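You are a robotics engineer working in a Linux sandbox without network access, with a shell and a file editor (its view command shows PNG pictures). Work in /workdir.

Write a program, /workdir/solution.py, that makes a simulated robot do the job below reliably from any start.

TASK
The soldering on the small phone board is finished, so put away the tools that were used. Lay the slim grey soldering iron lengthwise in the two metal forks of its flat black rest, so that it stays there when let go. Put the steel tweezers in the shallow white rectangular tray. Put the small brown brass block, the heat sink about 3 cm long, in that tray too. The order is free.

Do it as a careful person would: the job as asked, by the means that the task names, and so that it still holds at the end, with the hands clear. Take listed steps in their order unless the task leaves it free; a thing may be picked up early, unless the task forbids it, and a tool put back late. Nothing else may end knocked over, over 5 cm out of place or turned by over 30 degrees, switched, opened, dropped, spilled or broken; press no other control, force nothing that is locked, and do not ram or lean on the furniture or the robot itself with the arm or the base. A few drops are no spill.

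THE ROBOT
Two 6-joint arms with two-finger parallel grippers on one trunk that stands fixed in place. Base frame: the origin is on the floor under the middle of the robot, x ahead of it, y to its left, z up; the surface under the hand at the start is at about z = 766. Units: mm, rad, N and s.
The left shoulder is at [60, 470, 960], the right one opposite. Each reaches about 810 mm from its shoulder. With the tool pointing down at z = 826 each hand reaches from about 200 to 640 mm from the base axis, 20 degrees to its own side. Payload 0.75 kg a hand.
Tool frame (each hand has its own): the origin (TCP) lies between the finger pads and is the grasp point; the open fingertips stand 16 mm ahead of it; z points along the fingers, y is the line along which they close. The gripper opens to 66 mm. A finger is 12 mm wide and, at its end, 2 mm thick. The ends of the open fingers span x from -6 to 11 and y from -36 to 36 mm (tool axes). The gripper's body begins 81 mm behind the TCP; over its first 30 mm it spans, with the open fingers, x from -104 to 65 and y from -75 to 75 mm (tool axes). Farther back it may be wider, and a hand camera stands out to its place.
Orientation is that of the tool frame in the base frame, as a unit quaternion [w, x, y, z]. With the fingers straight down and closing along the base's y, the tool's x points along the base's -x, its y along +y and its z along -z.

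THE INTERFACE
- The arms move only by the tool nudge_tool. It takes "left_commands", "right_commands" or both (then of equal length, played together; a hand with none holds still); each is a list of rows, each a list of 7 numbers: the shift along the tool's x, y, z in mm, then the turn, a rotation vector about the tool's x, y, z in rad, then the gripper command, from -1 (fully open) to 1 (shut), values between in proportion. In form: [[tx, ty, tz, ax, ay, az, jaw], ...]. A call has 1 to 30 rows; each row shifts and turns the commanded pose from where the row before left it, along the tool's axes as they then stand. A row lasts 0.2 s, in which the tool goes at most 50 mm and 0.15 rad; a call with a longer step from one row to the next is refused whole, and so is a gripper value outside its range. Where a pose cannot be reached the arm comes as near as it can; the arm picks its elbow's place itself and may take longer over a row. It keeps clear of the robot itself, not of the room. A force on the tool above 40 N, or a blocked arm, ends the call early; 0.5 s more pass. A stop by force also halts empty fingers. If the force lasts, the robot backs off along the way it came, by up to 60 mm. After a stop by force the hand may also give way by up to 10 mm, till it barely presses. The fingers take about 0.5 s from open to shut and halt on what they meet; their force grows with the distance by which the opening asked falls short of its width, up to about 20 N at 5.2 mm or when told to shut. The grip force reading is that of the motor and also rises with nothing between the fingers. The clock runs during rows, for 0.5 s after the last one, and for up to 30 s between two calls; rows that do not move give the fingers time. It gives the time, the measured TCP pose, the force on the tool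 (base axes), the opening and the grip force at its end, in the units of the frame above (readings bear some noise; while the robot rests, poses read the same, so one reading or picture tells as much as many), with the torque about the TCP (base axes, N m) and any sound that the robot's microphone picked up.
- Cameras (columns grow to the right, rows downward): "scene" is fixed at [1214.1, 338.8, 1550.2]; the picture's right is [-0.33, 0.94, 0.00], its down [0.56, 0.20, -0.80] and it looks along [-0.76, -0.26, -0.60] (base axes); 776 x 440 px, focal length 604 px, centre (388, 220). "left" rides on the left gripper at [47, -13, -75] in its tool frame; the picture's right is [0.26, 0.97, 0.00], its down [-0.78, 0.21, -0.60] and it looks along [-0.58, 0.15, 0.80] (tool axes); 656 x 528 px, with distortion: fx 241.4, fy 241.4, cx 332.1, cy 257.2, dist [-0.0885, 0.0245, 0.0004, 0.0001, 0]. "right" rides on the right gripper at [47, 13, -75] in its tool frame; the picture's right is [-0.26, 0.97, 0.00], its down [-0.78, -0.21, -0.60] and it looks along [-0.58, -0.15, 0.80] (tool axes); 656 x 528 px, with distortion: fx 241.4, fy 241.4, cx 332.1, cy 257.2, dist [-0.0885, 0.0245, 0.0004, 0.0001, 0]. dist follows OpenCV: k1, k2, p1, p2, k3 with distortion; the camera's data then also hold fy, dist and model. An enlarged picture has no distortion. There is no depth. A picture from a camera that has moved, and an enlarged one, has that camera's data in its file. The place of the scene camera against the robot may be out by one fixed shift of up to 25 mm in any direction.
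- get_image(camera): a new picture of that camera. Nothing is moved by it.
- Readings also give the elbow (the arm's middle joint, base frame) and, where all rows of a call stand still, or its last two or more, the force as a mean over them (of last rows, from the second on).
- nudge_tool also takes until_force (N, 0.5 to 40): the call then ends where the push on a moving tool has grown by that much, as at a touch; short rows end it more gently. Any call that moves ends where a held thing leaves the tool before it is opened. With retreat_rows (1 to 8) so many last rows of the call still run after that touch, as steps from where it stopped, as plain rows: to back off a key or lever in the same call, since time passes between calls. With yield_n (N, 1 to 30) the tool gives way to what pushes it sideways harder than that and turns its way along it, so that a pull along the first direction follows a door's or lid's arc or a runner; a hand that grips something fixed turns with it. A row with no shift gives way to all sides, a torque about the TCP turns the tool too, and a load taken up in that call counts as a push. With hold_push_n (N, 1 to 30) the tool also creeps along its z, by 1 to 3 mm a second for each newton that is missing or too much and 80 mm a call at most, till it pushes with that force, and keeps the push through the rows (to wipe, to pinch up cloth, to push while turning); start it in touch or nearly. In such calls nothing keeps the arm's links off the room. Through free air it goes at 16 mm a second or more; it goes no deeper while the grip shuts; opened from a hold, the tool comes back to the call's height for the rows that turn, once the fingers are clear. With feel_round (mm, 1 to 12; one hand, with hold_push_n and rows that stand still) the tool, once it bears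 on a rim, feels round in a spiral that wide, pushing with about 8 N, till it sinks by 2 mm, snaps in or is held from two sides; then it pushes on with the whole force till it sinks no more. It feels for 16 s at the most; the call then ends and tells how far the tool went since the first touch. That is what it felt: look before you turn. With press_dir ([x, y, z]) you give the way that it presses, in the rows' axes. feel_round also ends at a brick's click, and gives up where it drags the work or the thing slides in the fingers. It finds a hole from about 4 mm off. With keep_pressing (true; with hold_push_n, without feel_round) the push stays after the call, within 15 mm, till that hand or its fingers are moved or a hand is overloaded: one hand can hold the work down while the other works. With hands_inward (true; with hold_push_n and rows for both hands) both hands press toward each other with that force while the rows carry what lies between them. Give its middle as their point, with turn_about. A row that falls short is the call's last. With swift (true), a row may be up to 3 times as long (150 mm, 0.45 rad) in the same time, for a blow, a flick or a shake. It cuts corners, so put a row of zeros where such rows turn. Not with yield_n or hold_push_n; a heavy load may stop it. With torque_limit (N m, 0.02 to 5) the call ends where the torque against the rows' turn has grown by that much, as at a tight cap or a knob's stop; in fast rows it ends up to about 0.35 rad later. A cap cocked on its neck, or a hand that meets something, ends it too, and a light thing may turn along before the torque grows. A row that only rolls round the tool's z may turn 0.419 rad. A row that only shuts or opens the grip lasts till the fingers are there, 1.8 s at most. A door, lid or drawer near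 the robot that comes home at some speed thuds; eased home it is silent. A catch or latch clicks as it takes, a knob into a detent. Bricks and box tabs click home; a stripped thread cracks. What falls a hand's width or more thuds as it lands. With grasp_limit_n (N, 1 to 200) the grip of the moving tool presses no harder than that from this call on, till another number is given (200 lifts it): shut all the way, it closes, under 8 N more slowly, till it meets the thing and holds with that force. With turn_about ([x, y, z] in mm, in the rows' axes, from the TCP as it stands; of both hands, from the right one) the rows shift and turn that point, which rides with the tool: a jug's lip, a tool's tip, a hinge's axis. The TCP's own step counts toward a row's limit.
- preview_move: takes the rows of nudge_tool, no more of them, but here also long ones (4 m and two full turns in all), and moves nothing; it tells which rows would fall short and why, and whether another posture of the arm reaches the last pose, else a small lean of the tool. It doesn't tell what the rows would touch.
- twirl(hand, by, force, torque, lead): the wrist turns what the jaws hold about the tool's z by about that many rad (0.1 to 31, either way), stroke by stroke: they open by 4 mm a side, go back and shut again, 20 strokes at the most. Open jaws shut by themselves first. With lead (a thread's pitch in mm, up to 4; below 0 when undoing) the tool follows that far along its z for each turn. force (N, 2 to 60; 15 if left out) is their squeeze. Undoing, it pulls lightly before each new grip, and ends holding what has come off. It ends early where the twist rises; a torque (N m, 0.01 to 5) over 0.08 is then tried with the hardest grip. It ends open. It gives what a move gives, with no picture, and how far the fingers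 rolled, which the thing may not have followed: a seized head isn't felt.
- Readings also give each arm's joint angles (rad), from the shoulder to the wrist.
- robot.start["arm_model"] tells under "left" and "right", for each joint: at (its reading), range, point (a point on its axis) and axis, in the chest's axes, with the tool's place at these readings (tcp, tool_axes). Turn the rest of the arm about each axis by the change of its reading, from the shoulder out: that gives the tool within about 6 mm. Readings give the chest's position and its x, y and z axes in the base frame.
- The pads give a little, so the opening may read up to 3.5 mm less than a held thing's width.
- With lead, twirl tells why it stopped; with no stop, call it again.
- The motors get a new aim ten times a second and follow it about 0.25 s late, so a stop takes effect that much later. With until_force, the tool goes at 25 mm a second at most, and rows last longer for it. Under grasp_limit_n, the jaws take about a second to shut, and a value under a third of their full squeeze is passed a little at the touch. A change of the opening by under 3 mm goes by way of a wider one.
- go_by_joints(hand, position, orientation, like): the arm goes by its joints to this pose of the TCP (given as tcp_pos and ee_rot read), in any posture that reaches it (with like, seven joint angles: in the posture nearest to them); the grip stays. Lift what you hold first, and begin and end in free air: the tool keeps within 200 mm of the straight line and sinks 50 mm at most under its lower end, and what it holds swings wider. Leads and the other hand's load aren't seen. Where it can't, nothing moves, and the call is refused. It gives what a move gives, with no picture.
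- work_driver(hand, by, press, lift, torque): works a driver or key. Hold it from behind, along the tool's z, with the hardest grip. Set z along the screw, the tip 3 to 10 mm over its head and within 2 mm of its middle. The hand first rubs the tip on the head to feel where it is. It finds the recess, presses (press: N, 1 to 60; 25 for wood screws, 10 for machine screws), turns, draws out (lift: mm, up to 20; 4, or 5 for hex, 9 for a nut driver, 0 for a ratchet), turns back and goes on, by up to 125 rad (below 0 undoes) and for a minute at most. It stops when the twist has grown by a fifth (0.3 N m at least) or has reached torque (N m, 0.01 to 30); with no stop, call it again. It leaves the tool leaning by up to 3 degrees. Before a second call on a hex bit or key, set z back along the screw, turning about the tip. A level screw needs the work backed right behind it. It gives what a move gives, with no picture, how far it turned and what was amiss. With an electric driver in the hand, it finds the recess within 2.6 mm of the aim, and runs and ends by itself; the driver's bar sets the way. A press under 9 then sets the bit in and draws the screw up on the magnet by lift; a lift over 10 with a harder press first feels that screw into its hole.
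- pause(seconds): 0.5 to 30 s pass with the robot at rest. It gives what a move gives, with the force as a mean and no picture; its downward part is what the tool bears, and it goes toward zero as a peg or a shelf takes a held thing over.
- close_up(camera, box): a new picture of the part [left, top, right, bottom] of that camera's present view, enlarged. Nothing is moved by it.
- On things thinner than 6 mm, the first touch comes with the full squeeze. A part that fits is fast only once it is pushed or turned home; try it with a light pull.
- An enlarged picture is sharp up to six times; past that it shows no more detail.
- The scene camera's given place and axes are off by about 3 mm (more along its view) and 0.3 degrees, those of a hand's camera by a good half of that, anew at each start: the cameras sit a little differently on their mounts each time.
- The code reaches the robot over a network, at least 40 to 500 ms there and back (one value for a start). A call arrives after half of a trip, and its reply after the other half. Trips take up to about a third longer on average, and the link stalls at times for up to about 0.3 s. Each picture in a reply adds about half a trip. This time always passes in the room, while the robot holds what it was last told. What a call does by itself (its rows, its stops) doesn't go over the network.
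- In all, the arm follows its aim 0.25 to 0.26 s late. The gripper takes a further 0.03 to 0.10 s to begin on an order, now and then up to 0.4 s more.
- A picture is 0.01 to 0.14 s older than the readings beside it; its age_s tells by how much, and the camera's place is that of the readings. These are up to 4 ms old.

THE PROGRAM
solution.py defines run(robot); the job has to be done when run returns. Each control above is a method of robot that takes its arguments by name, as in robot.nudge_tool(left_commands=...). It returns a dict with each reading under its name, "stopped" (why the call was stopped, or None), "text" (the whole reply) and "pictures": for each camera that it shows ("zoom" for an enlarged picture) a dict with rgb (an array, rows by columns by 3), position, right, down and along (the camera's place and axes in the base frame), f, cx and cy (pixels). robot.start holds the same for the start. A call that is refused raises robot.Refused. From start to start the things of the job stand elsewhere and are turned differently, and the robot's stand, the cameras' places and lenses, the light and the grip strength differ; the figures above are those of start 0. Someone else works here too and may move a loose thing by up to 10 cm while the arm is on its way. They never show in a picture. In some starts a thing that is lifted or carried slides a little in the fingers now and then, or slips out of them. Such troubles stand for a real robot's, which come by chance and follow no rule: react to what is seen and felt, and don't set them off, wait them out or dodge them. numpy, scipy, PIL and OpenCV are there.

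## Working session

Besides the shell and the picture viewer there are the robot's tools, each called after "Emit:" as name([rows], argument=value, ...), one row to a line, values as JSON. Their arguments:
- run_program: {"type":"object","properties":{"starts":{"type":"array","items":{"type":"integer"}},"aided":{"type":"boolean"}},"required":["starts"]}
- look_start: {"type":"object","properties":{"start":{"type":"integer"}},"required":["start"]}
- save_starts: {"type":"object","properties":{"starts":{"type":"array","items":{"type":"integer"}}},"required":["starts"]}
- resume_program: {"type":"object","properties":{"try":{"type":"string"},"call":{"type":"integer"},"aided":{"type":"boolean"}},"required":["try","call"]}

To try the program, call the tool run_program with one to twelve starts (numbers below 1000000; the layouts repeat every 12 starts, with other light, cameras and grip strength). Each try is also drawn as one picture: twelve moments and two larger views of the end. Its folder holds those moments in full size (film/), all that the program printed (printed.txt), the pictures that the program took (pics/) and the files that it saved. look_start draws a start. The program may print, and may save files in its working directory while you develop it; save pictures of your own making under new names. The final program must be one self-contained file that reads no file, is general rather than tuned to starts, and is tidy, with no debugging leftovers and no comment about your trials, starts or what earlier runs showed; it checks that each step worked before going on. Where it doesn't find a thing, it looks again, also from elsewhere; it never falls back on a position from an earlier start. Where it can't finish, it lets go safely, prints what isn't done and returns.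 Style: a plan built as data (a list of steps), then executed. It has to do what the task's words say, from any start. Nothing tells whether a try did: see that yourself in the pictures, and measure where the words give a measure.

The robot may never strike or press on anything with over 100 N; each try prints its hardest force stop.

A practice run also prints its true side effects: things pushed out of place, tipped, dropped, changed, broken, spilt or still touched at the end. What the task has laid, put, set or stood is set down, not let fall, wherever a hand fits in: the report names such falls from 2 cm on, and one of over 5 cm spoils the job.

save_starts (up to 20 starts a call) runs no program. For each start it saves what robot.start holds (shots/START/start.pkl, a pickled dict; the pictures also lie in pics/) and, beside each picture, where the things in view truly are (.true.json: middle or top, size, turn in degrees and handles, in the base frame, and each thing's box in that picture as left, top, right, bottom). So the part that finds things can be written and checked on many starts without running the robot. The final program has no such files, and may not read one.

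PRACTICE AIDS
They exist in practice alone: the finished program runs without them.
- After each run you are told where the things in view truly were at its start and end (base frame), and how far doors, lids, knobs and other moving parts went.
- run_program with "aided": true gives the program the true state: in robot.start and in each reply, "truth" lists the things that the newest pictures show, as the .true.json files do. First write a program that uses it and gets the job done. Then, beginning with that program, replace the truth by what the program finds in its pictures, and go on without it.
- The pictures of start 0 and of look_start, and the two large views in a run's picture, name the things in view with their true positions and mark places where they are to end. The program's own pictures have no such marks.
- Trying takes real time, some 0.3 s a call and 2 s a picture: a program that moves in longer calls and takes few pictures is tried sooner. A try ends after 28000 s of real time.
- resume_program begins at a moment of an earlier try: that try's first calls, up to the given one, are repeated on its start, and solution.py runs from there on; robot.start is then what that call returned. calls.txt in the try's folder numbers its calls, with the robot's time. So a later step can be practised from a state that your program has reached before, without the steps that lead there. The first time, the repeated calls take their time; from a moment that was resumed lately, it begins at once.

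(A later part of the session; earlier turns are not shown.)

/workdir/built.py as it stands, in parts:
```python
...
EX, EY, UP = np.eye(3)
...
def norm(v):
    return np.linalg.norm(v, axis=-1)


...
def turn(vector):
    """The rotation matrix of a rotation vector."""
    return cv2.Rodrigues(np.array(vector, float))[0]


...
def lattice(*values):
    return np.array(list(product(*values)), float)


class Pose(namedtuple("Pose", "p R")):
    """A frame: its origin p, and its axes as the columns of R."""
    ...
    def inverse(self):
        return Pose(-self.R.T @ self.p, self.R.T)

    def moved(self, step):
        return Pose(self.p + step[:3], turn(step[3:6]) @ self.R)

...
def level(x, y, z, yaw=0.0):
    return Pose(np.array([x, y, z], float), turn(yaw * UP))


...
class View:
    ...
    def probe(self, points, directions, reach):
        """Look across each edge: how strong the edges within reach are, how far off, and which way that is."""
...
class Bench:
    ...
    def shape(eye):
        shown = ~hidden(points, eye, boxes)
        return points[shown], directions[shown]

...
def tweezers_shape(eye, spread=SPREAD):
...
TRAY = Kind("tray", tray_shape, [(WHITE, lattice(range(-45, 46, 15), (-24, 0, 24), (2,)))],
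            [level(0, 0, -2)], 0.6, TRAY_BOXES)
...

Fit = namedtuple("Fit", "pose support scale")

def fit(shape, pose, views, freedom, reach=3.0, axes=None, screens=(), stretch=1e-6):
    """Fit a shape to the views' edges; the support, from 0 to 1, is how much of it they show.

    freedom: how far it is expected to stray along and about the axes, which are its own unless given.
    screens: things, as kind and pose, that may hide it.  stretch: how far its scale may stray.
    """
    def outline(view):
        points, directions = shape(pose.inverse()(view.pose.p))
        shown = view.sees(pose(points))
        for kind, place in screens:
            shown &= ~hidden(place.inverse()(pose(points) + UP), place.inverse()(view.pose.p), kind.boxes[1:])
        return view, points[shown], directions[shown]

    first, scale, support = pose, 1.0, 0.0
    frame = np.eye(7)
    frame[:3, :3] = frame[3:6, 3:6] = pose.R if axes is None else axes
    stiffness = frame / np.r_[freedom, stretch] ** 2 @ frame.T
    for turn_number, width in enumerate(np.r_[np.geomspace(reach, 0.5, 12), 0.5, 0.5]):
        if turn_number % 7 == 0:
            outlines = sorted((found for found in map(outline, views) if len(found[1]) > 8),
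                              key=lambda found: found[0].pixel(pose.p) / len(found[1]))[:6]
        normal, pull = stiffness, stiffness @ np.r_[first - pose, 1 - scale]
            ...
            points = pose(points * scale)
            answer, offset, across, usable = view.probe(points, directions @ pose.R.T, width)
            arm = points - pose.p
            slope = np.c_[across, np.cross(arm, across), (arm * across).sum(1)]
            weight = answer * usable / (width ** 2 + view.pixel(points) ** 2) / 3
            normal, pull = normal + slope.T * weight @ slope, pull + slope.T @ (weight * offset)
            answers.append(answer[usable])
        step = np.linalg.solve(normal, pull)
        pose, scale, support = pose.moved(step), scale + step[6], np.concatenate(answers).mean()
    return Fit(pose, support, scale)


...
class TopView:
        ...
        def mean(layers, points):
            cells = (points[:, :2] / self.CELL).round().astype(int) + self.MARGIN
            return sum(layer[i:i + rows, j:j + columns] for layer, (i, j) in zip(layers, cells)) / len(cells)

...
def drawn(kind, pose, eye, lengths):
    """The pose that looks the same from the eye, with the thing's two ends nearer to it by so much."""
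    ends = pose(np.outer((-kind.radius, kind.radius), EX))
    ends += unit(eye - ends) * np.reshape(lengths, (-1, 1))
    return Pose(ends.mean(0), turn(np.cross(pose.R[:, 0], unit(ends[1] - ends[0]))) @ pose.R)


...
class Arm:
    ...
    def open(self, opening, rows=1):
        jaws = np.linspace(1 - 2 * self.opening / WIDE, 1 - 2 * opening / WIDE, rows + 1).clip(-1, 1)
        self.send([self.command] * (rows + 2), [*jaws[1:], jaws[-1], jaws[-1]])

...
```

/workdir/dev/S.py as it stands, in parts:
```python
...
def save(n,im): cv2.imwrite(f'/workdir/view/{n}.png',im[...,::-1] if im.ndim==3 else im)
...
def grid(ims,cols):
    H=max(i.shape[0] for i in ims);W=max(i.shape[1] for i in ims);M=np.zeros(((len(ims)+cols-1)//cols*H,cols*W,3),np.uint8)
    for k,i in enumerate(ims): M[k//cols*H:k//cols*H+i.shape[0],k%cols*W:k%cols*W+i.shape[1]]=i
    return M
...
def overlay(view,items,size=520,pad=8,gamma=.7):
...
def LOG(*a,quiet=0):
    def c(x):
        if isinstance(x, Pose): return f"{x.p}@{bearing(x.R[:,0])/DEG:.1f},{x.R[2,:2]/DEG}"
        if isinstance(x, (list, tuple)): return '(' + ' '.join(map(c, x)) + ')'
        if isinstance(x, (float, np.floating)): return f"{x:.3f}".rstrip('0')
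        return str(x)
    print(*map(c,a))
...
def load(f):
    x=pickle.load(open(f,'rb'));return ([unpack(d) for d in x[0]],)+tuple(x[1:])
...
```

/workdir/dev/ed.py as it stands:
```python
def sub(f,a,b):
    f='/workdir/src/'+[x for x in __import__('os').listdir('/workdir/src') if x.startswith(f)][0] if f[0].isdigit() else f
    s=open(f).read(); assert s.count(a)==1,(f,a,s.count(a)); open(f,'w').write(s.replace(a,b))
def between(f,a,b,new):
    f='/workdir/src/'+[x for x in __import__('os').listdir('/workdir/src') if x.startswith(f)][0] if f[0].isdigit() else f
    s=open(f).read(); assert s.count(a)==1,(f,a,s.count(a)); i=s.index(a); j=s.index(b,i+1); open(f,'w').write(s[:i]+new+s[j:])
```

View /workdir/view/a.png

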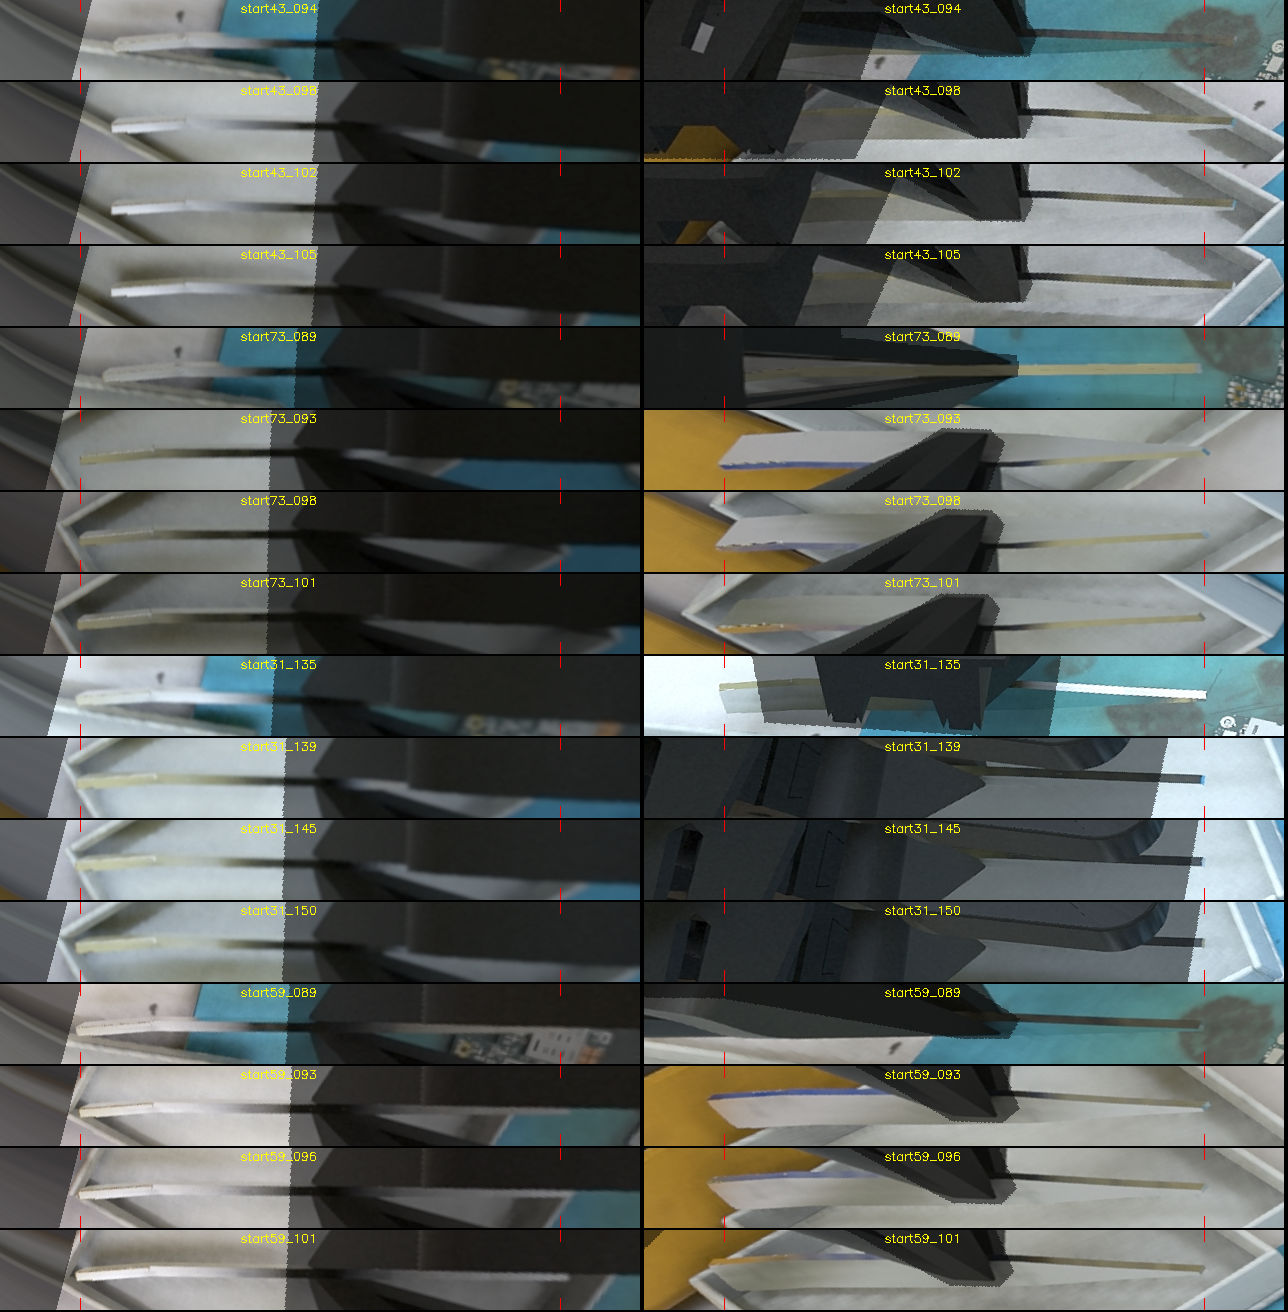

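```bash
cd /workdir && grep -h "closed" runs/0*/log.txt | awk '{print $4}' | sort -n | uniq -c | tr '\n' ';'; echo; python3 - <<'E'
import glob,re
import numpy as np
for f in sorted(glob.glob('/workdir/runs/0*/log.txt')):
    for l in open(f):
        m=re.search(r'inspect (.*?) \(.*?\) \[(.*?)\]',l)
        if m:
            v=np.array(m[2].split(),float)
            if np.linalg.norm(v[:3])>2 or np.abs(v[3:]).max()>4: print(f.split('/')[-2],l[:190].strip())
E
grep -h "STOP" runs/0*/log.txt | cut -d' ' -f3- | cut -c1-110 | sed 's/row [0-9]*/row N/' | sort | uniq -c | sort -rn | head
```

```text
      3 1.1;      4 1.2;      3 1.3;      5 1.4;      1 1.5;      2 1.6;      1 3.2;      1 3.7;      1 6.5;      1 11.5;      1 11.6;      3 11.7;      5 11.8;      2 11.9;      7 12.;      1 12.1;      1 12.2;      1 12.4;      1 12.5;      1 13.8;      1 15.6;      1 15.8;      2 15.9;      1 16.2;      1 16.3;      4 16.4;      1 16.5;      2 16.6;      1 23.5;      1 23.6;      1 23.7;      1 23.8;
005_start0 147 329s inspect heat sink (0.56 0.52 0.3 0.31 0.58 0.57) [-0.47  0.23 -0.63 -0.05 -5.72 -1.58] [459.71 245.77 809.05] opening 16.4
006_start7 66 131s inspect soldering iron (0.74 0.75 0.74 0.76 0.62 0.69) [ 2.26  0.04 -0.05 -0.    0.5  -0.22] [419.27 -40.94 823.8 ] opening 13.6
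007_start11 141 302s inspect heat sink (0.56 0.55 0.25 0.56 0.56 0.56) [-2.14  0.29  0.78  0.08 -0.24 -2.01] [480.17 300.07 806.88] opening 15.9
007_start11 152 320s inspect heat sink (0.53 0.54 0.24 0.53 0.55 0.5) [-2.    0.08  0.83  0.07 -0.2   0.38] [480.98 298.22 777.29] opening 15.5
007_start3 43 88s inspect soldering iron (0.71 0.71 0.71 0.71 0.37 0.58) [ 2.29 -0.34  1.22  0.    0.76 -0.04] [ 342.19 -102.83  786.7 ] opening 12.
007_start3 59 118s inspect soldering iron (0.53 0.34 0.48 0.33 0.69 0.24) [ 0.66 -0.73 -3.76  0.03 -5.56  0.46] [ 417.87 -103.59  820.16] opening 12.
007_start3 260 555s inspect tweezers (0.61 0.59 0.66 0.61 0.62 0.61) [ 7.46 -0.01  0.22 -0.14 -0.15  0.44] [452.99 179.6  796.25] opening 1.4
007_start5 170 337s inspect heat sink (0.6 0.33 0.6 0.59 0.6 0.49) [ 1.71  0.28 -0.47  0.02 -5.23 -2.16] [434.64 251.88 810.26] opening 15.4
007_start5 176 347s inspect heat sink (0.58 0.2 0.57 0.55 0.61 0.53) [  1.1    0.14  -1.18   0.01 -19.68   0.08] [438.74 250.25 791.09] opening 15.4
007_start6 245 434s inspect tweezers (0.63 0.67 0.65 0.65 0.7 0.62) [ 1.85  0.1   0.25  0.07 -7.59  0.91] [510.33 218.02 800.06] opening 1.6
009_start3 177 324s inspect heat sink (0.59 0.6 0.49 0.46 0.47 0.67 0.56) [-0.22  0.16 -0.54  0.26 -5.6   1.49] [427.03 190.06 788.45] opening 23.5
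009_start31 139 332s inspect tweezers (0.46 0.58 0.43 0.57 0.6 0.52 0.58) [ 1.47  0.71  4.2   0.04 -1.35 -0.29] [450.58 228.18 795.6 ] opening 1.3
009_start31 181 413s inspect heat sink (0.66 0.71 0.71 0.71 0.69 0.69 0.7) [ 0.52 -0.01 -1.15 -0.01 -0.48 -4.76] [532.34 143.13 788.25] opening 16.6
009_start33 163 304s inspect heat sink (0.62 0.64 0.43 0.32 0.64 0.63 0.63) [-1.9   0.04  0.86  0.    1.23 -0.49] [435.14 248.59 807.38] opening 23.5
012_start38 88 182s inspect tweezers (0.61 0.64 0.64 0.64 0.64 0.43 0.55) [ 0.59  0.22  2.03 -0.   -0.59  0.93] [412.49 161.48 783.4 ] opening 3.2
012_start42 137 275s inspect heat sink (0.44 0.57 0.25 0.45 0.56 0.58 0.58) [ -0.52   0.29  -0.52   1.01   8.38 -15.27] [647.09 115.35 787.26] opening 23.7
012_start42 144 294s inspect heat sink (0.36 0.43 0.38 0.39 0.43 0.43 0.45) [-0.35  0.45 -0.49 -0.25 -5.18  2.12] [505.18 181.74 805.17] opening 23.7
012_start43 94 190s inspect tweezers (0.63 0.65 0.57 0.7 0.65 0.65 0.62) [ 9.07  0.14  0.11 -0.02  0.54  0.49] [395.96 173.91 785.73] opening 1.6
012_start59 89 196s inspect tweezers (0.59 0.59 0.46 0.59 0.44 0.42 0.46) [ 2.76  0.1   0.28  0.   -0.8   0.3 ] [450.49 218.78 785.88] opening 1.4
012_start73 89 182s inspect tweezers (0.66 0.71 0.71 0.72 0.72 0.72 0.65) [ 5.39  0.4   0.75  0.03  2.85 -0.54] [416.69 189.38 785.56] opening 1.1
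012_start73 93 193s inspect tweezers (0.57 0.59 0.61 0.57 0.33 0.59 0.29) [-5.71 -0.02 -2.15 -0.   -3.4   0.1 ] [469.24 247.84 804.96] opening 1.1
      4 STOP stopped in row N (left hand): the force on the tool passed its limit at 40 N (the readings are from after
```

```bash
cd /workdir && cat > dev/t35.py <<'E'
from S import *
# lengthwise evidence profile
def ev(shape,pose,views,thr):
    tot=0;n=0
    for v in views:
        p,d=shape(pose.inverse()(v.pose.p))
        a,_,_,u=v.probe(pose(p),d@pose.R.T,0.5)
        tot+=(a[u]-thr).sum();n+=u.sum()
    return tot,n
fs=[]
for d in sorted(glob.glob('runs/009_*')+glob.glob('runs/012_*')): fs+=sorted(glob.glob(d+'/inspect_tweeze_*.pkl'))[:4]
xs=np.arange(-15,15.1,1.5)
for f in fs:
    views,text,pose=load(f); pose=Pose(*pose)
    e=[]
    for x in xs:
        r=fit(shut_tweezers_shape,pose@level(x,0,0),views,(.3,.3,1,.003,.03,.015),1.2)
        e.append(ev(shut_tweezers_shape,r.pose,views,.3))
    e=np.array(e); k=e[:,0].argmax(); far=abs(xs-xs[k])>4
    m=e[:,0]/(e[:,1]+10)
    print(f[9:16],f[-7:-4],'sum',xs[k],'%.1f margin %.1f'%(e[k,0],e[k,0]-e[far,0].max()),'mean',xs[m.argmax()])
E
time python3 dev/t35.py
```

```text
start3/ 087 sum 0.0 94.0 margin 11.1 mean 0.0
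start3/ 091 sum 0.0 63.9 margin 6.1 mean 0.0
start3/ 095 sum 0.0 66.9 margin 5.5 mean 0.0
start3/ 100 sum 0.0 76.2 margin 8.2 mean 0.0
start31 135 sum 0.0 63.3 margin 10.2 mean 0.0
start31 139 sum 0.0 31.9 margin 10.3 mean 0.0
start31 145 sum 0.0 25.2 margin 7.0 mean 0.0
start31 150 sum 0.0 21.5 margin 6.6 mean 0.0
start32 087 sum 0.0 61.0 margin 6.2 mean 0.0
start32 091 sum 0.0 52.5 margin 14.1 mean 0.0
start32 095 sum 0.0 52.6 margin 8.6 mean 0.0
start32 100 sum 0.0 60.4 margin 14.9 mean 0.0
start33 089 sum 0.0 67.0 margin 8.2 mean 0.0
start33 093 sum 0.0 64.1 margin 5.4 mean 0.0
start33 098 sum 0.0 57.3 margin 5.9 mean 0.0
start33 101 sum 0.0 59.7 margin 0.4 mean 0.0
start34 082 sum 0.0 65.0 margin 3.4 mean -12.0
start34 086 sum 0.0 61.8 margin 6.0 mean 0.0
start34 091 sum 0.0 59.7 margin 10.0 mean 0.0
start34 095 sum 0.0 68.7 margin 9.6 mean 0.0
start36 079 sum 0.0 69.7 margin 9.6 mean 0.0
start36 083 sum 0.0 60.3 margin 5.5 mean 0.0
start36 087 sum 0.0 54.1 margin 4.5 mean 0.0
start36 091 sum 0.0 52.9 margin 11.9 mean 0.0
start38 088 sum 0.0 73.1 margin 3.8 mean 0.0
start38 092 sum 0.0 85.3 margin 16.1 mean 0.0
start38 098 sum -1.5 78.7 margin 11.7 mean -1.5
start38 103 sum 0.0 95.6 margin 13.1 mean 0.0
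start42 089 sum 0.0 53.4 margin 2.6 mean 0.0
start42 093 sum -1.5 46.4 margin 3.2 mean 0.0
start42 096 sum 0.0 52.3 margin 2.6 mean 0.0
start42 100 sum 0.0 70.1 margin 8.8 mean 0.0
start43 094 sum 0.0 65.8 margin 2.7 mean 0.0
start43 098 sum 7.5 58.3 margin 3.7 mean 0.0
start43 102 sum 9.0 57.9 margin 6.0 mean -1.5
start43 105 sum 7.5 62.3 margin 6.8 mean 7.5
start49 086 sum 0.0 69.3 margin 4.1 mean -9.0
start49 090 sum 0.0 48.1 margin 7.9 mean 3.0
start49 094 sum 0.0 49.0 margin 9.4 mean 0.0
start49 097 sum 0.0 53.4 margin 5.8 mean 0.0
start52 090 sum 0.0 55.2 margin 9.8 mean 0.0
start52 094 sum 0.0 61.9 margin 9.9 mean 0.0
start52 097 sum 0.0 54.9 margin 6.2 mean 0.0
start52 100 sum 0.0 66.6 margin 5.5 mean 0.0
start59 089 sum 0.0 64.8 margin 4.4 mean 0.0
start59 093 sum 0.0 95.8 margin 10.1 mean 0.0
start59 096 sum 0.0 83.1 margin 8.3 mean 0.0
start59 101 sum 0.0 98.1 margin 7.4 mean 0.0
start68 110 sum 0.0 76.5 margin 15.6 mean 0.0
start68 114 sum -1.5 96.4 margin 6.8 mean -1.5
start68 120 sum 0.0 87.6 margin 5.5 mean 0.0
start68 124 sum 0.0 99.6 margin 0.9 mean -4.5
start73 089 sum -1.5 52.5 margin 3.5 mean -1.5
start73 093 sum 0.0 74.5 margin 8.3 mean 0.0
start73 098 sum 0.0 68.1 margin 12.2 mean 0.0
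start73 101 sum 0.0 75.1 margin 4.2 mean 0.0
real	0m46.360s
user	0m46.242s
sys	0m0.224s
```

```bash
cd /workdir/dev && cp -r ../src src_v3 && cat > e50.py <<'E'
from ed import *
sub('40','Fit = namedtuple("Fit", "pose support scale")','''# support: the share, from 0 to 1, of the shape's visible edges that the views show.
# evidence: the edges shown less those missed, which is fairer between poses that leave different parts in view.
Fit = namedtuple("Fit", "pose support evidence scale")''')
sub('40','''"""Fit a shape to the views' edges; the support, from 0 to 1, is how much of it they show.
''','''"""Fit a shape to the views' edges.
''')
sub('40','first, scale, support = pose, 1.0, 0.0','first, scale = pose, 1.0')
sub('40','''        pose, scale, support = pose.moved(step), scale + step[6], np.concatenate(answers).mean()
    return Fit(pose, support, scale)''','''        pose, scale = pose.moved(step), scale + step[6]
    answers = np.concatenate(answers)
    return Fit(pose, answers.mean(), (answers - 0.3).sum(), scale)''')
E
python3 e50.py; cd ..; cat > dev/t36.py <<'E'
from S import *
import re
ims=[]
for d in sorted(glob.glob('runs/009_*')+glob.glob('runs/012_*')):
    log=open(d+'/log.txt').read()
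    m=re.search(r'STEP check tweezers\n(?:.*\n)*?(\d+) \d+s confirm tweezers',log)
    if not m: continue
    n=int(m[1])
    views,text,pose=load(d+'/confirm_tweeze_%03d.pkl'%n); pose=Pose(*pose)
    tray=Pose(*load(d+'/confirm_tray_0_%03d.pkl'%n)[2])
    fits=[fit(tweezers_shape,pose@Pose(np.array([x,0,z]),turn(p*EY)),views,(3,3,2,.02,.04,.05),2.0,screens=[(TRAY,tray)]) for x in (-8,-4,0,4,8) for z,p in ((0,0),(-3,0),(3,0),(2,.06),(2,-.06))]
    fits.sort(key=lambda f:-f.evidence)
    q=tray.inverse()@fits[0].pose
    LOG(d,fits[0].support,fits[0].evidence,q,'ends',q([(-60,0,0),(60,0,0)]).ravel(),'was',tray.inverse()@pose)
    if d[-2:] in ('43','32','34'):
      for v in views[:2]:
        im=overlay(v,[(lambda e:[a[::2] for a in tweezers_shape(e)],fits[0].pose,1)],700,30)
        if im.shape[0]>im.shape[1]: im=np.rot90(im)
        ims.append(im[:420])
save('a',grid(ims,2))
E
python3 dev/t36.py
```

```text
runs/009_start3 0.679 158.749 [ 0.57 -4.25  7.56]@151.8,[-0.57  1.28] ends [ 53.42 -32.65   8.16 -52.28  24.14   6.96] was [ 0.61 -4.37  7.71]@151.9,[-0.43  0.85]
runs/009_start31 0.711 90.43 [-0.17 -2.89  5.14]@31.1,[-0.78  0.49] ends [-51.54 -33.88   5.96  51.2   28.11   4.32] was [-0.47 -3.03  5.25]@31.2,[0.01 0.22]
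runs/009_start32 0.684 124.467 [0.96 3.28 8.86]@-25.8,[-1.19  0.23] ends [-53.06  29.37  10.11  54.97 -22.81   7.62] was [-2.13  4.58  8.81]@-26.0,[-0.95  0.4 ]
runs/009_start33 0.716 166.499 [ 2.46 -4.34  6.92]@154.0,[-0.3   1.96] ends [ 56.37 -30.68   7.24 -51.45  22.01   6.61] was [ 2.5  -4.19  6.8 ]@153.9,[-0.31  1.09]
runs/009_start34 0.626 129.662 [-1.87  4.38  9.12]@-28.6,[-1.83  1.52] ends [-54.53  33.07  11.03  50.79 -24.31   7.21] was [-1.79  4.34  9.1 ]@-28.4,[-1.3   0.93]
runs/009_start36 0.654 146.436 [ 2.37 -3.31  6.88]@150.1,[-0.05  1.14] ends [ 54.38 -33.22   6.93 -49.64  26.61   6.83] was [ 2.88 -3.44  6.83]@150.0,[-0.04  0.45]
runs/012_start42 0.649 134.748 [-3.    4.43  8.53]@-31.7,[-0.69  0.29] ends [-54.06  35.94   9.25  48.05 -27.07   7.8 ] was [-2.93  4.38  8.53]@-31.6,[-0.56  0.15]
runs/012_start43 0.596 117.62 [5.3  0.52 9.98]@-33.1,[-0.97  1.94] ends [-44.97  33.26  11.    55.57 -32.22   8.97] was [ 4.83  0.78 10.12]@-32.8,[-0.19  0.95]
runs/012_start49 0.746 134.391 [2.76 4.25 4.67]@-151.3,[-1.08  0.01] ends [ 55.36  33.08   5.81 -49.85 -24.58   3.54] was [2.49 4.2  5.03]@-151.4,[-0.51 -0.  ]
runs/012_start52 0.635 108.925 [-1.9   5.04  5.88]@-29.0,[-0.54  0.48] ends [-54.35  34.17   6.44  50.55 -24.09   5.32] was [-1.54  4.95  6.04]@-28.9,[-0.22  0.27]
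runs/012_start59 0.665 162.918 [-2.5   4.64  7.42]@-30.0,[0.06 1.87] ends [-54.45  34.66   7.36  49.45 -25.39   7.49] was [-2.48  4.57  7.45]@-30.0,[0.11 1.14]
runs/012_start68 0.619 127.093 [-2.96  4.6   6.53]@-30.3,[-0.82  1.61] ends [-54.76  34.86   7.39  48.85 -25.66   5.67] was [-2.88  4.66  6.74]@-30.1,[-0.52  0.97]
runs/012_start73 0.662 146.419 [-2.01 -4.86  7.57]@27.8,[ 0.09 -2.12] ends [-55.06 -32.89   7.48  51.04  23.16   7.66] was [-1.98 -4.78  7.53]@27.9,[ 0.02 -1.32]
```

View /workdir/view/a.png

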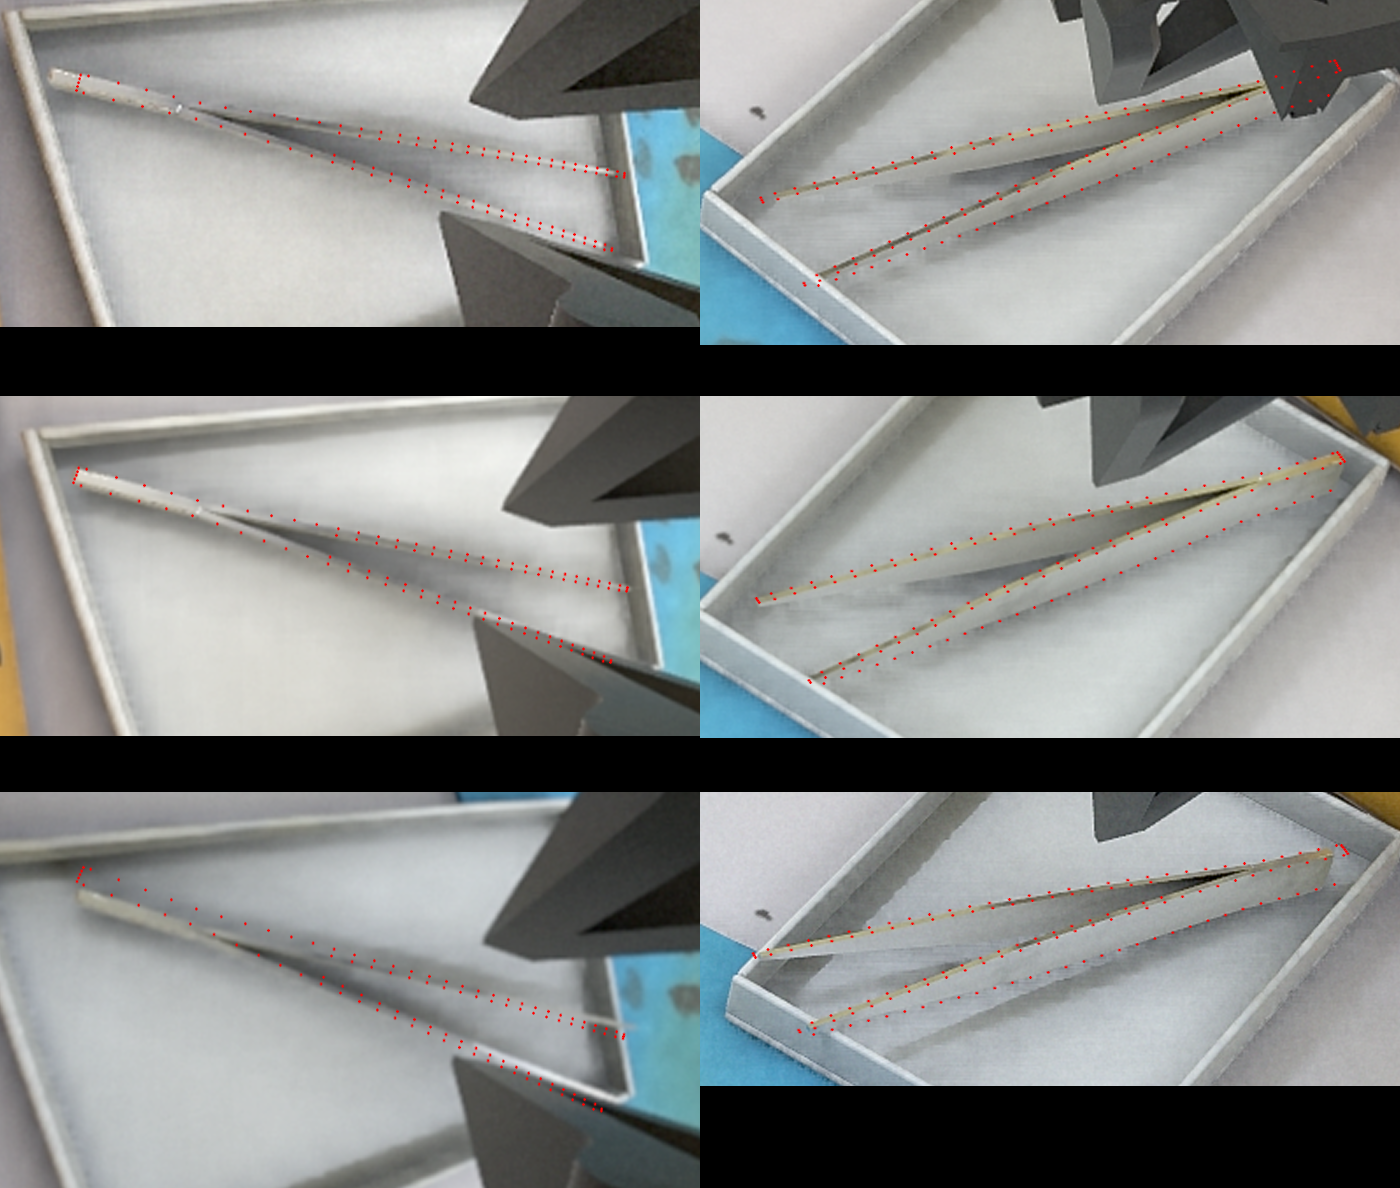

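```bash
cd /workdir && python3 - <<'E'
s=open('dev/t36.py').read()
i=s.index('    fits=[');j=s.index('\n',i)
s=s[:i]+"    fits=[fit(tweezers_shape,drawn(TWEEZERS,pose,views[1].pose.p,l),views,(3,3,2,.02,.04,.05),1.2,screens=[(TRAY,tray)]) for l in lattice(*[(-7,-3.5,0,3.5,7)]*2)]"+s[j:]
s=s.replace("    if d[-2:]","    print('     ',[(round(f.evidence),*(tray.inverse()@f.pose)([(-60,0,0),(60,0,0)])[:,2].round(1).tolist()) for f in fits[:14:2]])\n    if d[-2:]")
open('dev/t36.py','w').write(s)
E
python3 dev/t36.py
```

```text
runs/009_start3 0.681 159.107 [ 0.54 -4.21  7.54]@151.7,[-0.62  1.29] ends [ 53.37 -32.65   8.18 -52.29  24.23   6.89] was [ 0.61 -4.37  7.71]@151.9,[-0.43  0.85]
      [(159, 8.2, 6.9), (159, 8.3, 6.9), (149, 8.5, 5.4), (145, 4.7, 5.3), (144, 4.9, 5.4), (142, 11.4, 7.9), (140, 4.6, 9.8)]
runs/009_start31 0.722 92.864 [-0.22 -2.98  5.45]@31.1,[-1.67  0.39] ends [-51.59 -33.93   7.21  51.14  27.98   3.7 ] was [-0.47 -3.03  5.25]@31.2,[0.01 0.22]
      [(93, 7.2, 3.7), (91, 5.6, 4.2), (91, 7.4, 4.2), (90, 9.1, 3.5), (90, 1.6, 4.0), (89, 5.9, 4.8), (89, 2.2, 5.0)]
runs/009_start32 0.687 122.997 [0.   3.63 8.8 ]@-26.0,[-1.63  0.37] ends [-53.92  29.9   10.51  53.92 -22.63   7.09] was [-2.13  4.58  8.81]@-26.0,[-0.95  0.4 ]
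      [(123, 10.5, 7.1), (118, 10.2, 7.8), (116, 10.5, 6.7), (116, 10.9, 7.1), (112, 6.0, 6.2), (112, 5.6, 5.6), (109, 10.5, 1.5)]
runs/009_start33 0.718 167.239 [ 2.45 -4.34  6.92]@154.0,[-0.25  1.98] ends [ 56.37 -30.64   7.19 -51.48  21.96   6.66] was [ 2.5  -4.19  6.8 ]@153.9,[-0.31  1.09]
      [(167, 7.2, 6.7), (162, 7.4, 5.4), (153, 7.5, 0.2), (153, 3.8, 8.8), (152, 3.6, 9.0), (150, 4.0, 5.7), (147, 4.4, 2.0)]
runs/009_start34 0.629 128.316 [-1.5   4.05  8.81]@-28.8,[-2.21  1.39] ends [-54.05  32.9   11.12  51.05 -24.81   6.5 ] was [-1.79  4.34  9.1 ]@-28.4,[-1.3   0.93]
      [(128, 11.1, 6.5), (127, 11.1, 6.4), (126, 11.6, 5.1), (126, 10.9, 7.5), (120, 6.5, 10.3), (119, 6.2, 10.1), (117, 6.4, 7.0)]
runs/009_start36 0.654 146.228 [ 2.81 -3.48  6.85]@150.0,[-0.03  1.04] ends [ 54.78 -33.46   6.89 -49.16  26.5    6.81] was [ 2.88 -3.44  6.83]@150.0,[-0.04  0.45]
      [(146, 6.9, 6.8), (135, 3.7, 8.0), (131, 6.7, 8.3), (130, 3.8, 6.1), (128, 3.0, 11.3), (127, 3.7, 5.6), (124, 9.8, 3.1)]
runs/012_start42 0.649 134.681 [-2.92  4.38  8.52]@-31.7,[-0.68  0.28] ends [-53.99  35.87   9.23  48.15 -27.11   7.81] was [-2.93  4.38  8.53]@-31.6,[-0.56  0.15]
      [(135, 9.2, 7.8), (133, 9.7, 5.1), (132, 9.2, 8.0), (128, 5.0, 5.6), (127, 9.7, 5.0), (121, 4.5, 9.7), (120, 4.8, 7.7)]
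runs/012_start43 0.616 131.83 [5.79 0.11 9.96]@-30.4,[2.66 2.04] ends [-45.89  30.47   7.17  57.47 -30.24  12.75] was [ 4.83  0.78 10.12]@-32.8,[-0.19  0.95]
      [(132, 7.2, 12.7), (131, 7.1, 12.6), (131, 7.2, 12.5), (116, 7.4, 3.4), (115, 10.7, 9.1), (114, 7.6, 2.8), (113, 10.6, 17.4)]
runs/012_start49 0.751 134.782 [2.78 4.22 4.52]@-151.3,[-1.14  0.09] ends [ 55.38  33.07   5.72 -49.81 -24.63   3.33] was [2.49 4.2  5.03]@-151.4,[-0.51 -0.  ]
      [(135, 5.7, 3.3), (133, 6.0, 3.6), (132, 5.6, 3.0), (132, 4.7, 3.6), (130, 6.9, 3.7), (129, 4.4, 3.3), (127, 3.0, 3.3)]
runs/012_start52 0.634 107.014 [-1.7   4.94  5.88]@-29.1,[-0.61  0.5 ] ends [-54.14  34.09   6.51  50.73 -24.21   5.24] was [-1.54  4.95  6.04]@-28.9,[-0.22  0.27]
      [(107, 6.5, 5.2), (106, 6.6, 5.3), (105, 6.5, 5.7), (99, 6.9, 2.5), (97, 1.9, 7.6), (95, 0.7, 13.6), (94, 1.1, 11.1)]
runs/012_start59 0.667 163.72 [-2.41  4.61  7.44]@-30.0,[0.12 1.85] ends [-54.38  34.59   7.32  49.56 -25.38   7.57] was [-2.48  4.57  7.45]@-30.0,[0.11 1.14]
      [(164, 7.3, 7.6), (163, 7.4, 7.6), (161, 7.3, 7.5), (161, 7.3, 7.5), (158, 7.1, 8.4), (148, 7.8, 6.4), (144, 4.2, 9.4)]
runs/012_start68 0.616 125.639 [-2.99  4.6   6.54]@-30.3,[-0.88  1.6 ] ends [-54.77  34.9    7.46  48.79 -25.69   5.61] was [-2.88  4.66  6.74]@-30.1,[-0.52  0.97]
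      [(126, 7.5, 5.6), (125, 7.4, 6.0), (116, 4.5, 8.4), (111, 4.6, 5.8), (110, 4.9, 4.5), (110, 4.5, 5.4), (109, 4.4, 8.6)]
runs/012_start73 0.663 147.158 [-1.97 -4.87  7.6 ]@27.8,[ 0.14 -2.16] ends [-55.05 -32.85   7.46  51.11  23.11   7.75] was [-1.98 -4.78  7.53]@27.9,[ 0.02 -1.32]
      [(147, 7.5, 7.7), (146, 7.4, 7.7), (145, 7.3, 8.2), (145, 7.5, 7.5), (145, 7.3, 8.0), (145, 7.6, 7.5), (144, 7.0, 8.3)]
```

View /workdir/view/a.png

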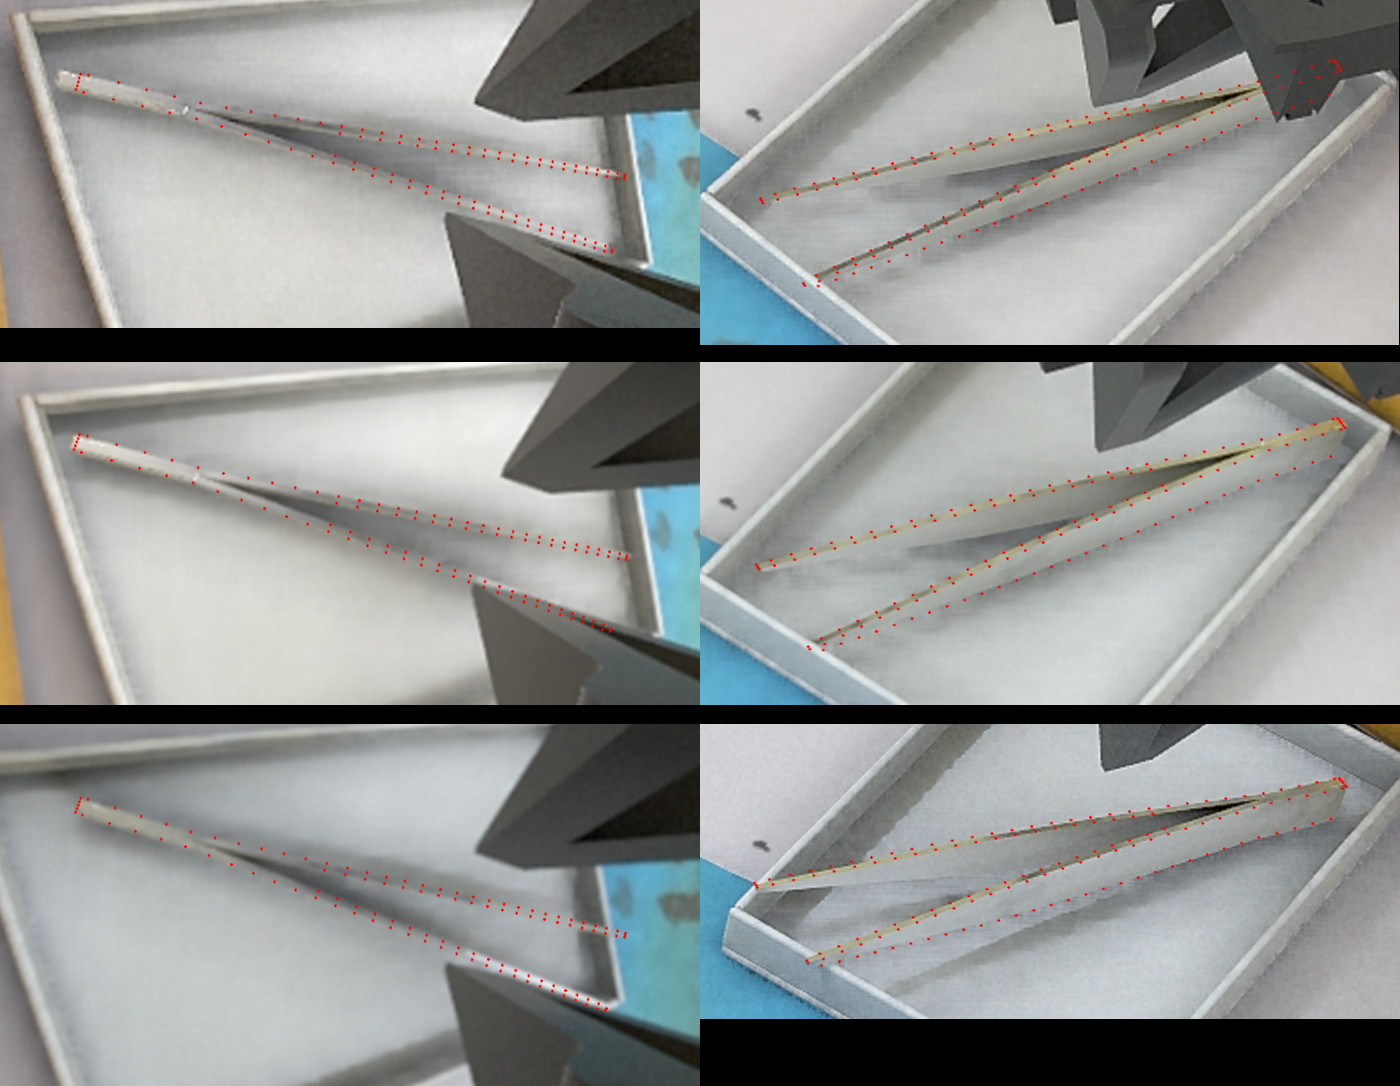

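```bash
cd /workdir && python3 - <<'E'
import glob,re,collections
import numpy as np
D=collections.defaultdict(list)
for f in sorted(glob.glob('/workdir/runs/00[89]*/log.txt')+glob.glob('/workdir/runs/012*/log.txt')):
    step=None
    for l in open(f):
        if 'start38' in f and int(l.split()[0])>130: break
        m=re.search(r'STEP (\w+)',l)
        if m: step=m[1]
        m=re.search(r' (confirm|detect) (.*?) ([01]\.\d*) ',l)
        if m: D[m[1],step,m[2]].append(float(m[3]))
for k in sorted(D): print(k,len(D[k]),np.sort(D[k])[:9].round(2),np.median(D[k]).round(2))
E
grep -v "stroke\|locate\|survey \|TRUTH iron\|TRUTH sold" runs/012_start38/log.txt | awk '$1>=103 && $1<=180' | cut -c1-150 | grep -v "confirm iron\|confirm sold\|confirm heat"
```

```text
('confirm', 'approach', 'heat sink') 44 [0.03 0.04 0.08 0.1  0.23 0.62 0.63 0.65 0.65] 0.68
('confirm', 'approach', 'soldering iron') 42 [0.66 0.7  0.72 0.72 0.73 0.73 0.74 0.74 0.74] 0.78
('confirm', 'approach', 'tweezers') 42 [0.69 0.71 0.71 0.71 0.72 0.72 0.72 0.72 0.74] 0.76
('confirm', 'check', 'heat sink') 13 [0.62 0.63 0.65 0.65 0.65 0.66 0.66 0.67 0.68] 0.66
('confirm', 'check', 'iron rest') 14 [0.53 0.53 0.54 0.54 0.58 0.59 0.6  0.6  0.6 ] 0.6
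('confirm', 'check', 'soldering iron') 14 [0.58 0.69 0.73 0.75 0.75 0.76 0.77 0.77 0.77] 0.77
('confirm', 'check', 'tray') 26 [0.63 0.68 0.71 0.73 0.75 0.75 0.75 0.75 0.76] 0.78
('confirm', 'check', 'tweezers') 13 [0.58 0.61 0.61 0.63 0.65 0.65 0.65 0.65 0.66] 0.65
('confirm', 'find', 'iron rest') 1 [0.68] 0.68
('confirm', 'find', 'soldering iron') 1 [0.79] 0.79
('confirm', 'find', 'tray') 1 [0.74] 0.74
('confirm', 'find', 'tweezers') 1 [0.66] 0.66
('confirm', 'look_round', 'heat sink') 1 [0.7] 0.7
('confirm', 'look_round', 'iron rest') 6 [0.6  0.6  0.63 0.63 0.64 0.66] 0.63
('confirm', 'look_round', 'soldering iron') 6 [0.71 0.73 0.76 0.76 0.77 0.79] 0.76
('confirm', 'look_round', 'tray') 6 [0.73 0.75 0.77 0.78 0.78 0.84] 0.78
('confirm', 'look_round', 'tweezers') 6 [0.16 0.58 0.59 0.61 0.62 0.67] 0.6
('confirm', 'review', 'heat sink') 13 [0.59 0.62 0.63 0.63 0.64 0.65 0.66 0.68 0.68] 0.66
('confirm', 'review', 'iron rest') 13 [0.54 0.57 0.58 0.6  0.62 0.65 0.65 0.66 0.66] 0.65
('confirm', 'review', 'soldering iron') 13 [0.67 0.71 0.73 0.73 0.75 0.75 0.76 0.76 0.77] 0.76
('confirm', 'review', 'tray') 26 [0.7  0.71 0.75 0.76 0.76 0.77 0.77 0.77 0.78] 0.82
('confirm', 'review', 'tweezers') 13 [0.52 0.58 0.61 0.61 0.65 0.68 0.68 0.7  0.7 ] 0.68
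('confirm', 'set_down', 'iron rest') 42 [0.53 0.54 0.54 0.54 0.6  0.6  0.6  0.61 0.61] 0.66
('confirm', 'set_down', 'tray') 81 [0.66 0.67 0.68 0.68 0.68 0.69 0.69 0.69 0.69] 0.75
('detect', 'find', 'heat sink') 20 [0.53 0.57 0.59 0.65 0.65 0.65 0.67 0.68 0.68] 0.68
('detect', 'find', 'iron rest') 15 [0.51 0.51 0.64 0.65 0.65 0.65 0.66 0.66 0.67] 0.66
('detect', 'find', 'soldering iron') 14 [0.65 0.69 0.71 0.72 0.73 0.73 0.74 0.74 0.74] 0.74
('detect', 'find', 'tray') 14 [0.72 0.74 0.74 0.74 0.74 0.75 0.76 0.76 0.77] 0.76
('detect', 'find', 'tweezers') 15 [0.48 0.71 0.71 0.72 0.72 0.73 0.73 0.73 0.73] 0.73
('detect', 'look_round', 'iron rest') 14 [0.52 0.61 0.64 0.65 0.65 0.66 0.66 0.67 0.67] 0.66
('detect', 'look_round', 'tray') 14 [0.69 0.71 0.71 0.73 0.73 0.73 0.74 0.74 0.75] 0.74
103 206s     TRUTH steel tweezers (465. 221. 780. 146.)
103 206s inspect tweezers (0.71 0.72 0.72 0.66 0.72 0.58 0.49) [-0.02 -0.04  0.11 -0.01  0.14  0.08] [468.15 234.09 779.46] opening 3.2
103 206s confirm tray 0.77 [-0.02 -0.14  0.09 -0.01  0.04  0.04] [464.93 231.89 768.65]
104 209s     TRUTH steel tweezers (464. 221. 775. 146.)
104 209s SETBACK it slipped out of the fingers
104 209s STEP look_round soldering iron
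105 212s     TRUTH steel tweezers (465. 220. 852. 146.)
106 214s     TRUTH steel tweezers (465. 160. 850. 146.)
107 220s     TRUTH steel tweezers (243. 217. 1053. -95.)
108 222s     TRUTH steel tweezers (190. 249. 5. -100.)
126 244s confirm tray 0.78 [-0.1   1.32 -1.08  0.11 -0.12 -0.01] [464.83 233.21 767.56]
126 244s confirm tweezers 0.16 [ 0.87  2.02 -2.96  0.03  0.17 -6.55] [411.5  164.28 771.24]
126 244s STEP find soldering iron
126 244s STEP find tweezers
126 244s   rough tweezers 0.159 [411.45 164.37 769.32]@-104.2,[0.38 0.97]
126 244s   rough tweezers 0.404 [472.43 -33.92 777.27]@156.4,[-3.92 -0.62]
126 244s   rough tweezers 0.373 [635.32 184.74 769.01]@-77.6,[ -7.3  -19.65]
126 244s   rough tweezers 0.429 [427.52 233.65 767.32]@91.1,[-3.61 57.03]
126 244s   rough tweezers 0.422 [ 421.84 -126.17  777.1 ]@29.1,[-1.13 57.26]
126 244s   rough tweezers 0.409 [468.69 -33.7  780.07]@155.2,[-7.75  1.35]
126 244s   rough tweezers 0.423 [297.52 -38.   764.51]@87.4,[-1.31 56.53]
126 244s   rough tweezers 0.403 [506.01 238.25 765.38]@87.0,[ 3.16 -8.04]
126 244s   rough tweezers 0.416 [427.44 232.5  762.31]@91.5,[ 3.53 57.18]
126 244s   rough tweezers 0.432 [458.15 -35.89 800.4 ]@157.0,[0.77 1.08]
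126 244s   rough tweezers 0.362 [428.24 231.34 785.35]@92.7,[ 6.13 56.78]
126 244s   rough tweezers 0.43 [453.93 -35.25 804.94]@155.9,[-4.45 -2.89]
126 244s   rough tweezers 0.411 [425.95 227.92 792.94]@88.8,[-3.4  57.19]
126 244s detect tweezers 0.482 [296.68 -38.66 754.8 ]@87.8,[-3.26 56.77]
145 299s confirm tray 0.77 [-0.07 -0.09 -0.02 -0.02 -0.02  0.02] [464.76 233.12 767.54]
145 299s   rough tweezers 0.15 [412.93 163.09 772.62]@-102.0,[3.85 0.38]
145 299s   rough tweezers 0.387 [467.03 -37.06 783.33]@156.9,[-4.65 -3.03]
145 299s   rough tweezers 0.344 [601.65  23.13 773.67]@-170.6,[5.08 4.61]
145 299s   rough tweezers 0.422 [587.07  17.14 774.01]@-167.0,[ 2.64 57.2 ]
145 299s   rough tweezers 0.437 [ 426.25 -123.65  777.2 ]@29.8,[-1.81 57.27]
145 299s   rough tweezers 0.397 [463.62 -36.5  785.51]@156.7,[-6.87  2.09]
145 299s   rough tweezers 0.385 [298.72 -30.51 763.82]@87.5,[ 5.5  55.86]
145 299s   rough tweezers 0.377 [ 379.23 -155.54  769.53]@24.7,[-0.44 -4.24]
145 299s   rough tweezers 0.397 [297.9  -33.1  760.48]@88.4,[ 2.15 56.08]
145 299s   rough tweezers 0.406 [461.45 -38.32 798.58]@156.0,[4.21 2.59]
145 299s   rough tweezers 0.292 [305.12 -72.73 780.81]@85.2,[11.26 55.8 ]
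145 299s   rough tweezers 0.416 [458.25 -38.58 808.04]@155.5,[-3.61  6.86]
145 299s   rough tweezers 0.284 [337.59 152.78 799.32]@90.0,[ 1.02 55.96]
145 299s detect tweezers 0.447 [435.7  -30.01 809.3 ]@156.2,[-5.61 16.44]
163 350s confirm tray 0.81 [ 0.07  0.13  0.22  0.11  0.09 -0.05] [464.83 233.25 767.76]
163 350s   rough tweezers 0.112 [414.33 169.83 773.13]@-105.0,[-1.45 -2.59]
163 350s   rough tweezers 0.429 [298.58 111.69 756.25]@92.7,[4.99 0.78]
163 350s   rough tweezers 0.38 [ 444.9  -156.13  780.94]@17.8,[-1.16 -3.91]
163 350s   rough tweezers 0.422 [581.05  18.9  778.59]@-170.9,[ 9.56 56.42]
163 350s   rough tweezers 0.457 [427.87 229.42 772.97]@-91.1,[ 6.73 56.8 ]
163 350s   rough tweezers 0.374 [299.05 105.62 778.4 ]@91.7,[-2.41 -3.41]
163 350s   rough tweezers 0.384 [301.23  68.99 769.95]@-85.5,[14.15 55.52]
163 350s   rough tweezers 0.429 [298.8  105.33 756.42]@92.5,[4.47 1.12]
163 350s   rough tweezers 0.391 [595.76  23.28 775.63]@-176.9,[ 4.91 57.05]
163 350s   rough tweezers 0.38 [299.12 104.14 799.91]@91.5,[-0.85 -5.51]
163 350s   rough tweezers 0.347 [295.1   40.55 802.57]@92.0,[ 2.51 57.24]
163 350s   rough tweezers 0.357 [299.19  95.88 805.36]@90.5,[-1.9  -1.96]
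163 350s   rough tweezers 0.352 [295.01  40.6  810.75]@92.0,[ 7.48 56.81]
163 350s detect tweezers 0.537 [427.34 240.63 767.1 ]@-89.4,[ 9.58 56.04]
163 350s STEP find heat sink
163 350s STEP choose_grasp tweezers
163 350s grasp left ((-10 0 0) [0. 0. 1.] 11. 2. 0.667) 16.053 [427.22 248.   780.11] yaw -91 z [-0.   -0.09 -1.  ] span 424 q [-0.54  0.74  1.59 -0.1
163 350s STEP approach tweezers
168 389s confirm tweezers 0.5 [-0.28 -0.45 -1.14  0.33  0.07 -0.11] [427.07 240.18 765.97]
171 392s confirm tweezers 0.43 [ 0.04 -0.47 -0.13  0.42  0.02 -0.15] [427.1  239.71 765.84]
172 395s     TRUTH parts tray (461. 219. 770. -92.)
172 395s     TRUTH parts tray (461. 220. 774. -90.)
174 399s     TRUTH parts tray (461. 220. 770. -92.)
175 400s     TRUTH parts tray (461. 219. 770. -92.)
177 400s     TRUTH parts tray (461. 219. 774. -90.)
177 400s confirm tweezers 0.38 [ 0.56 -0.26 -0.44 -0.56  0.02 -0.04] [427.67 239.45 765.39]
177 400s SETBACK the tweezers is not where it was
177 400s STEP look_round soldering iron
```

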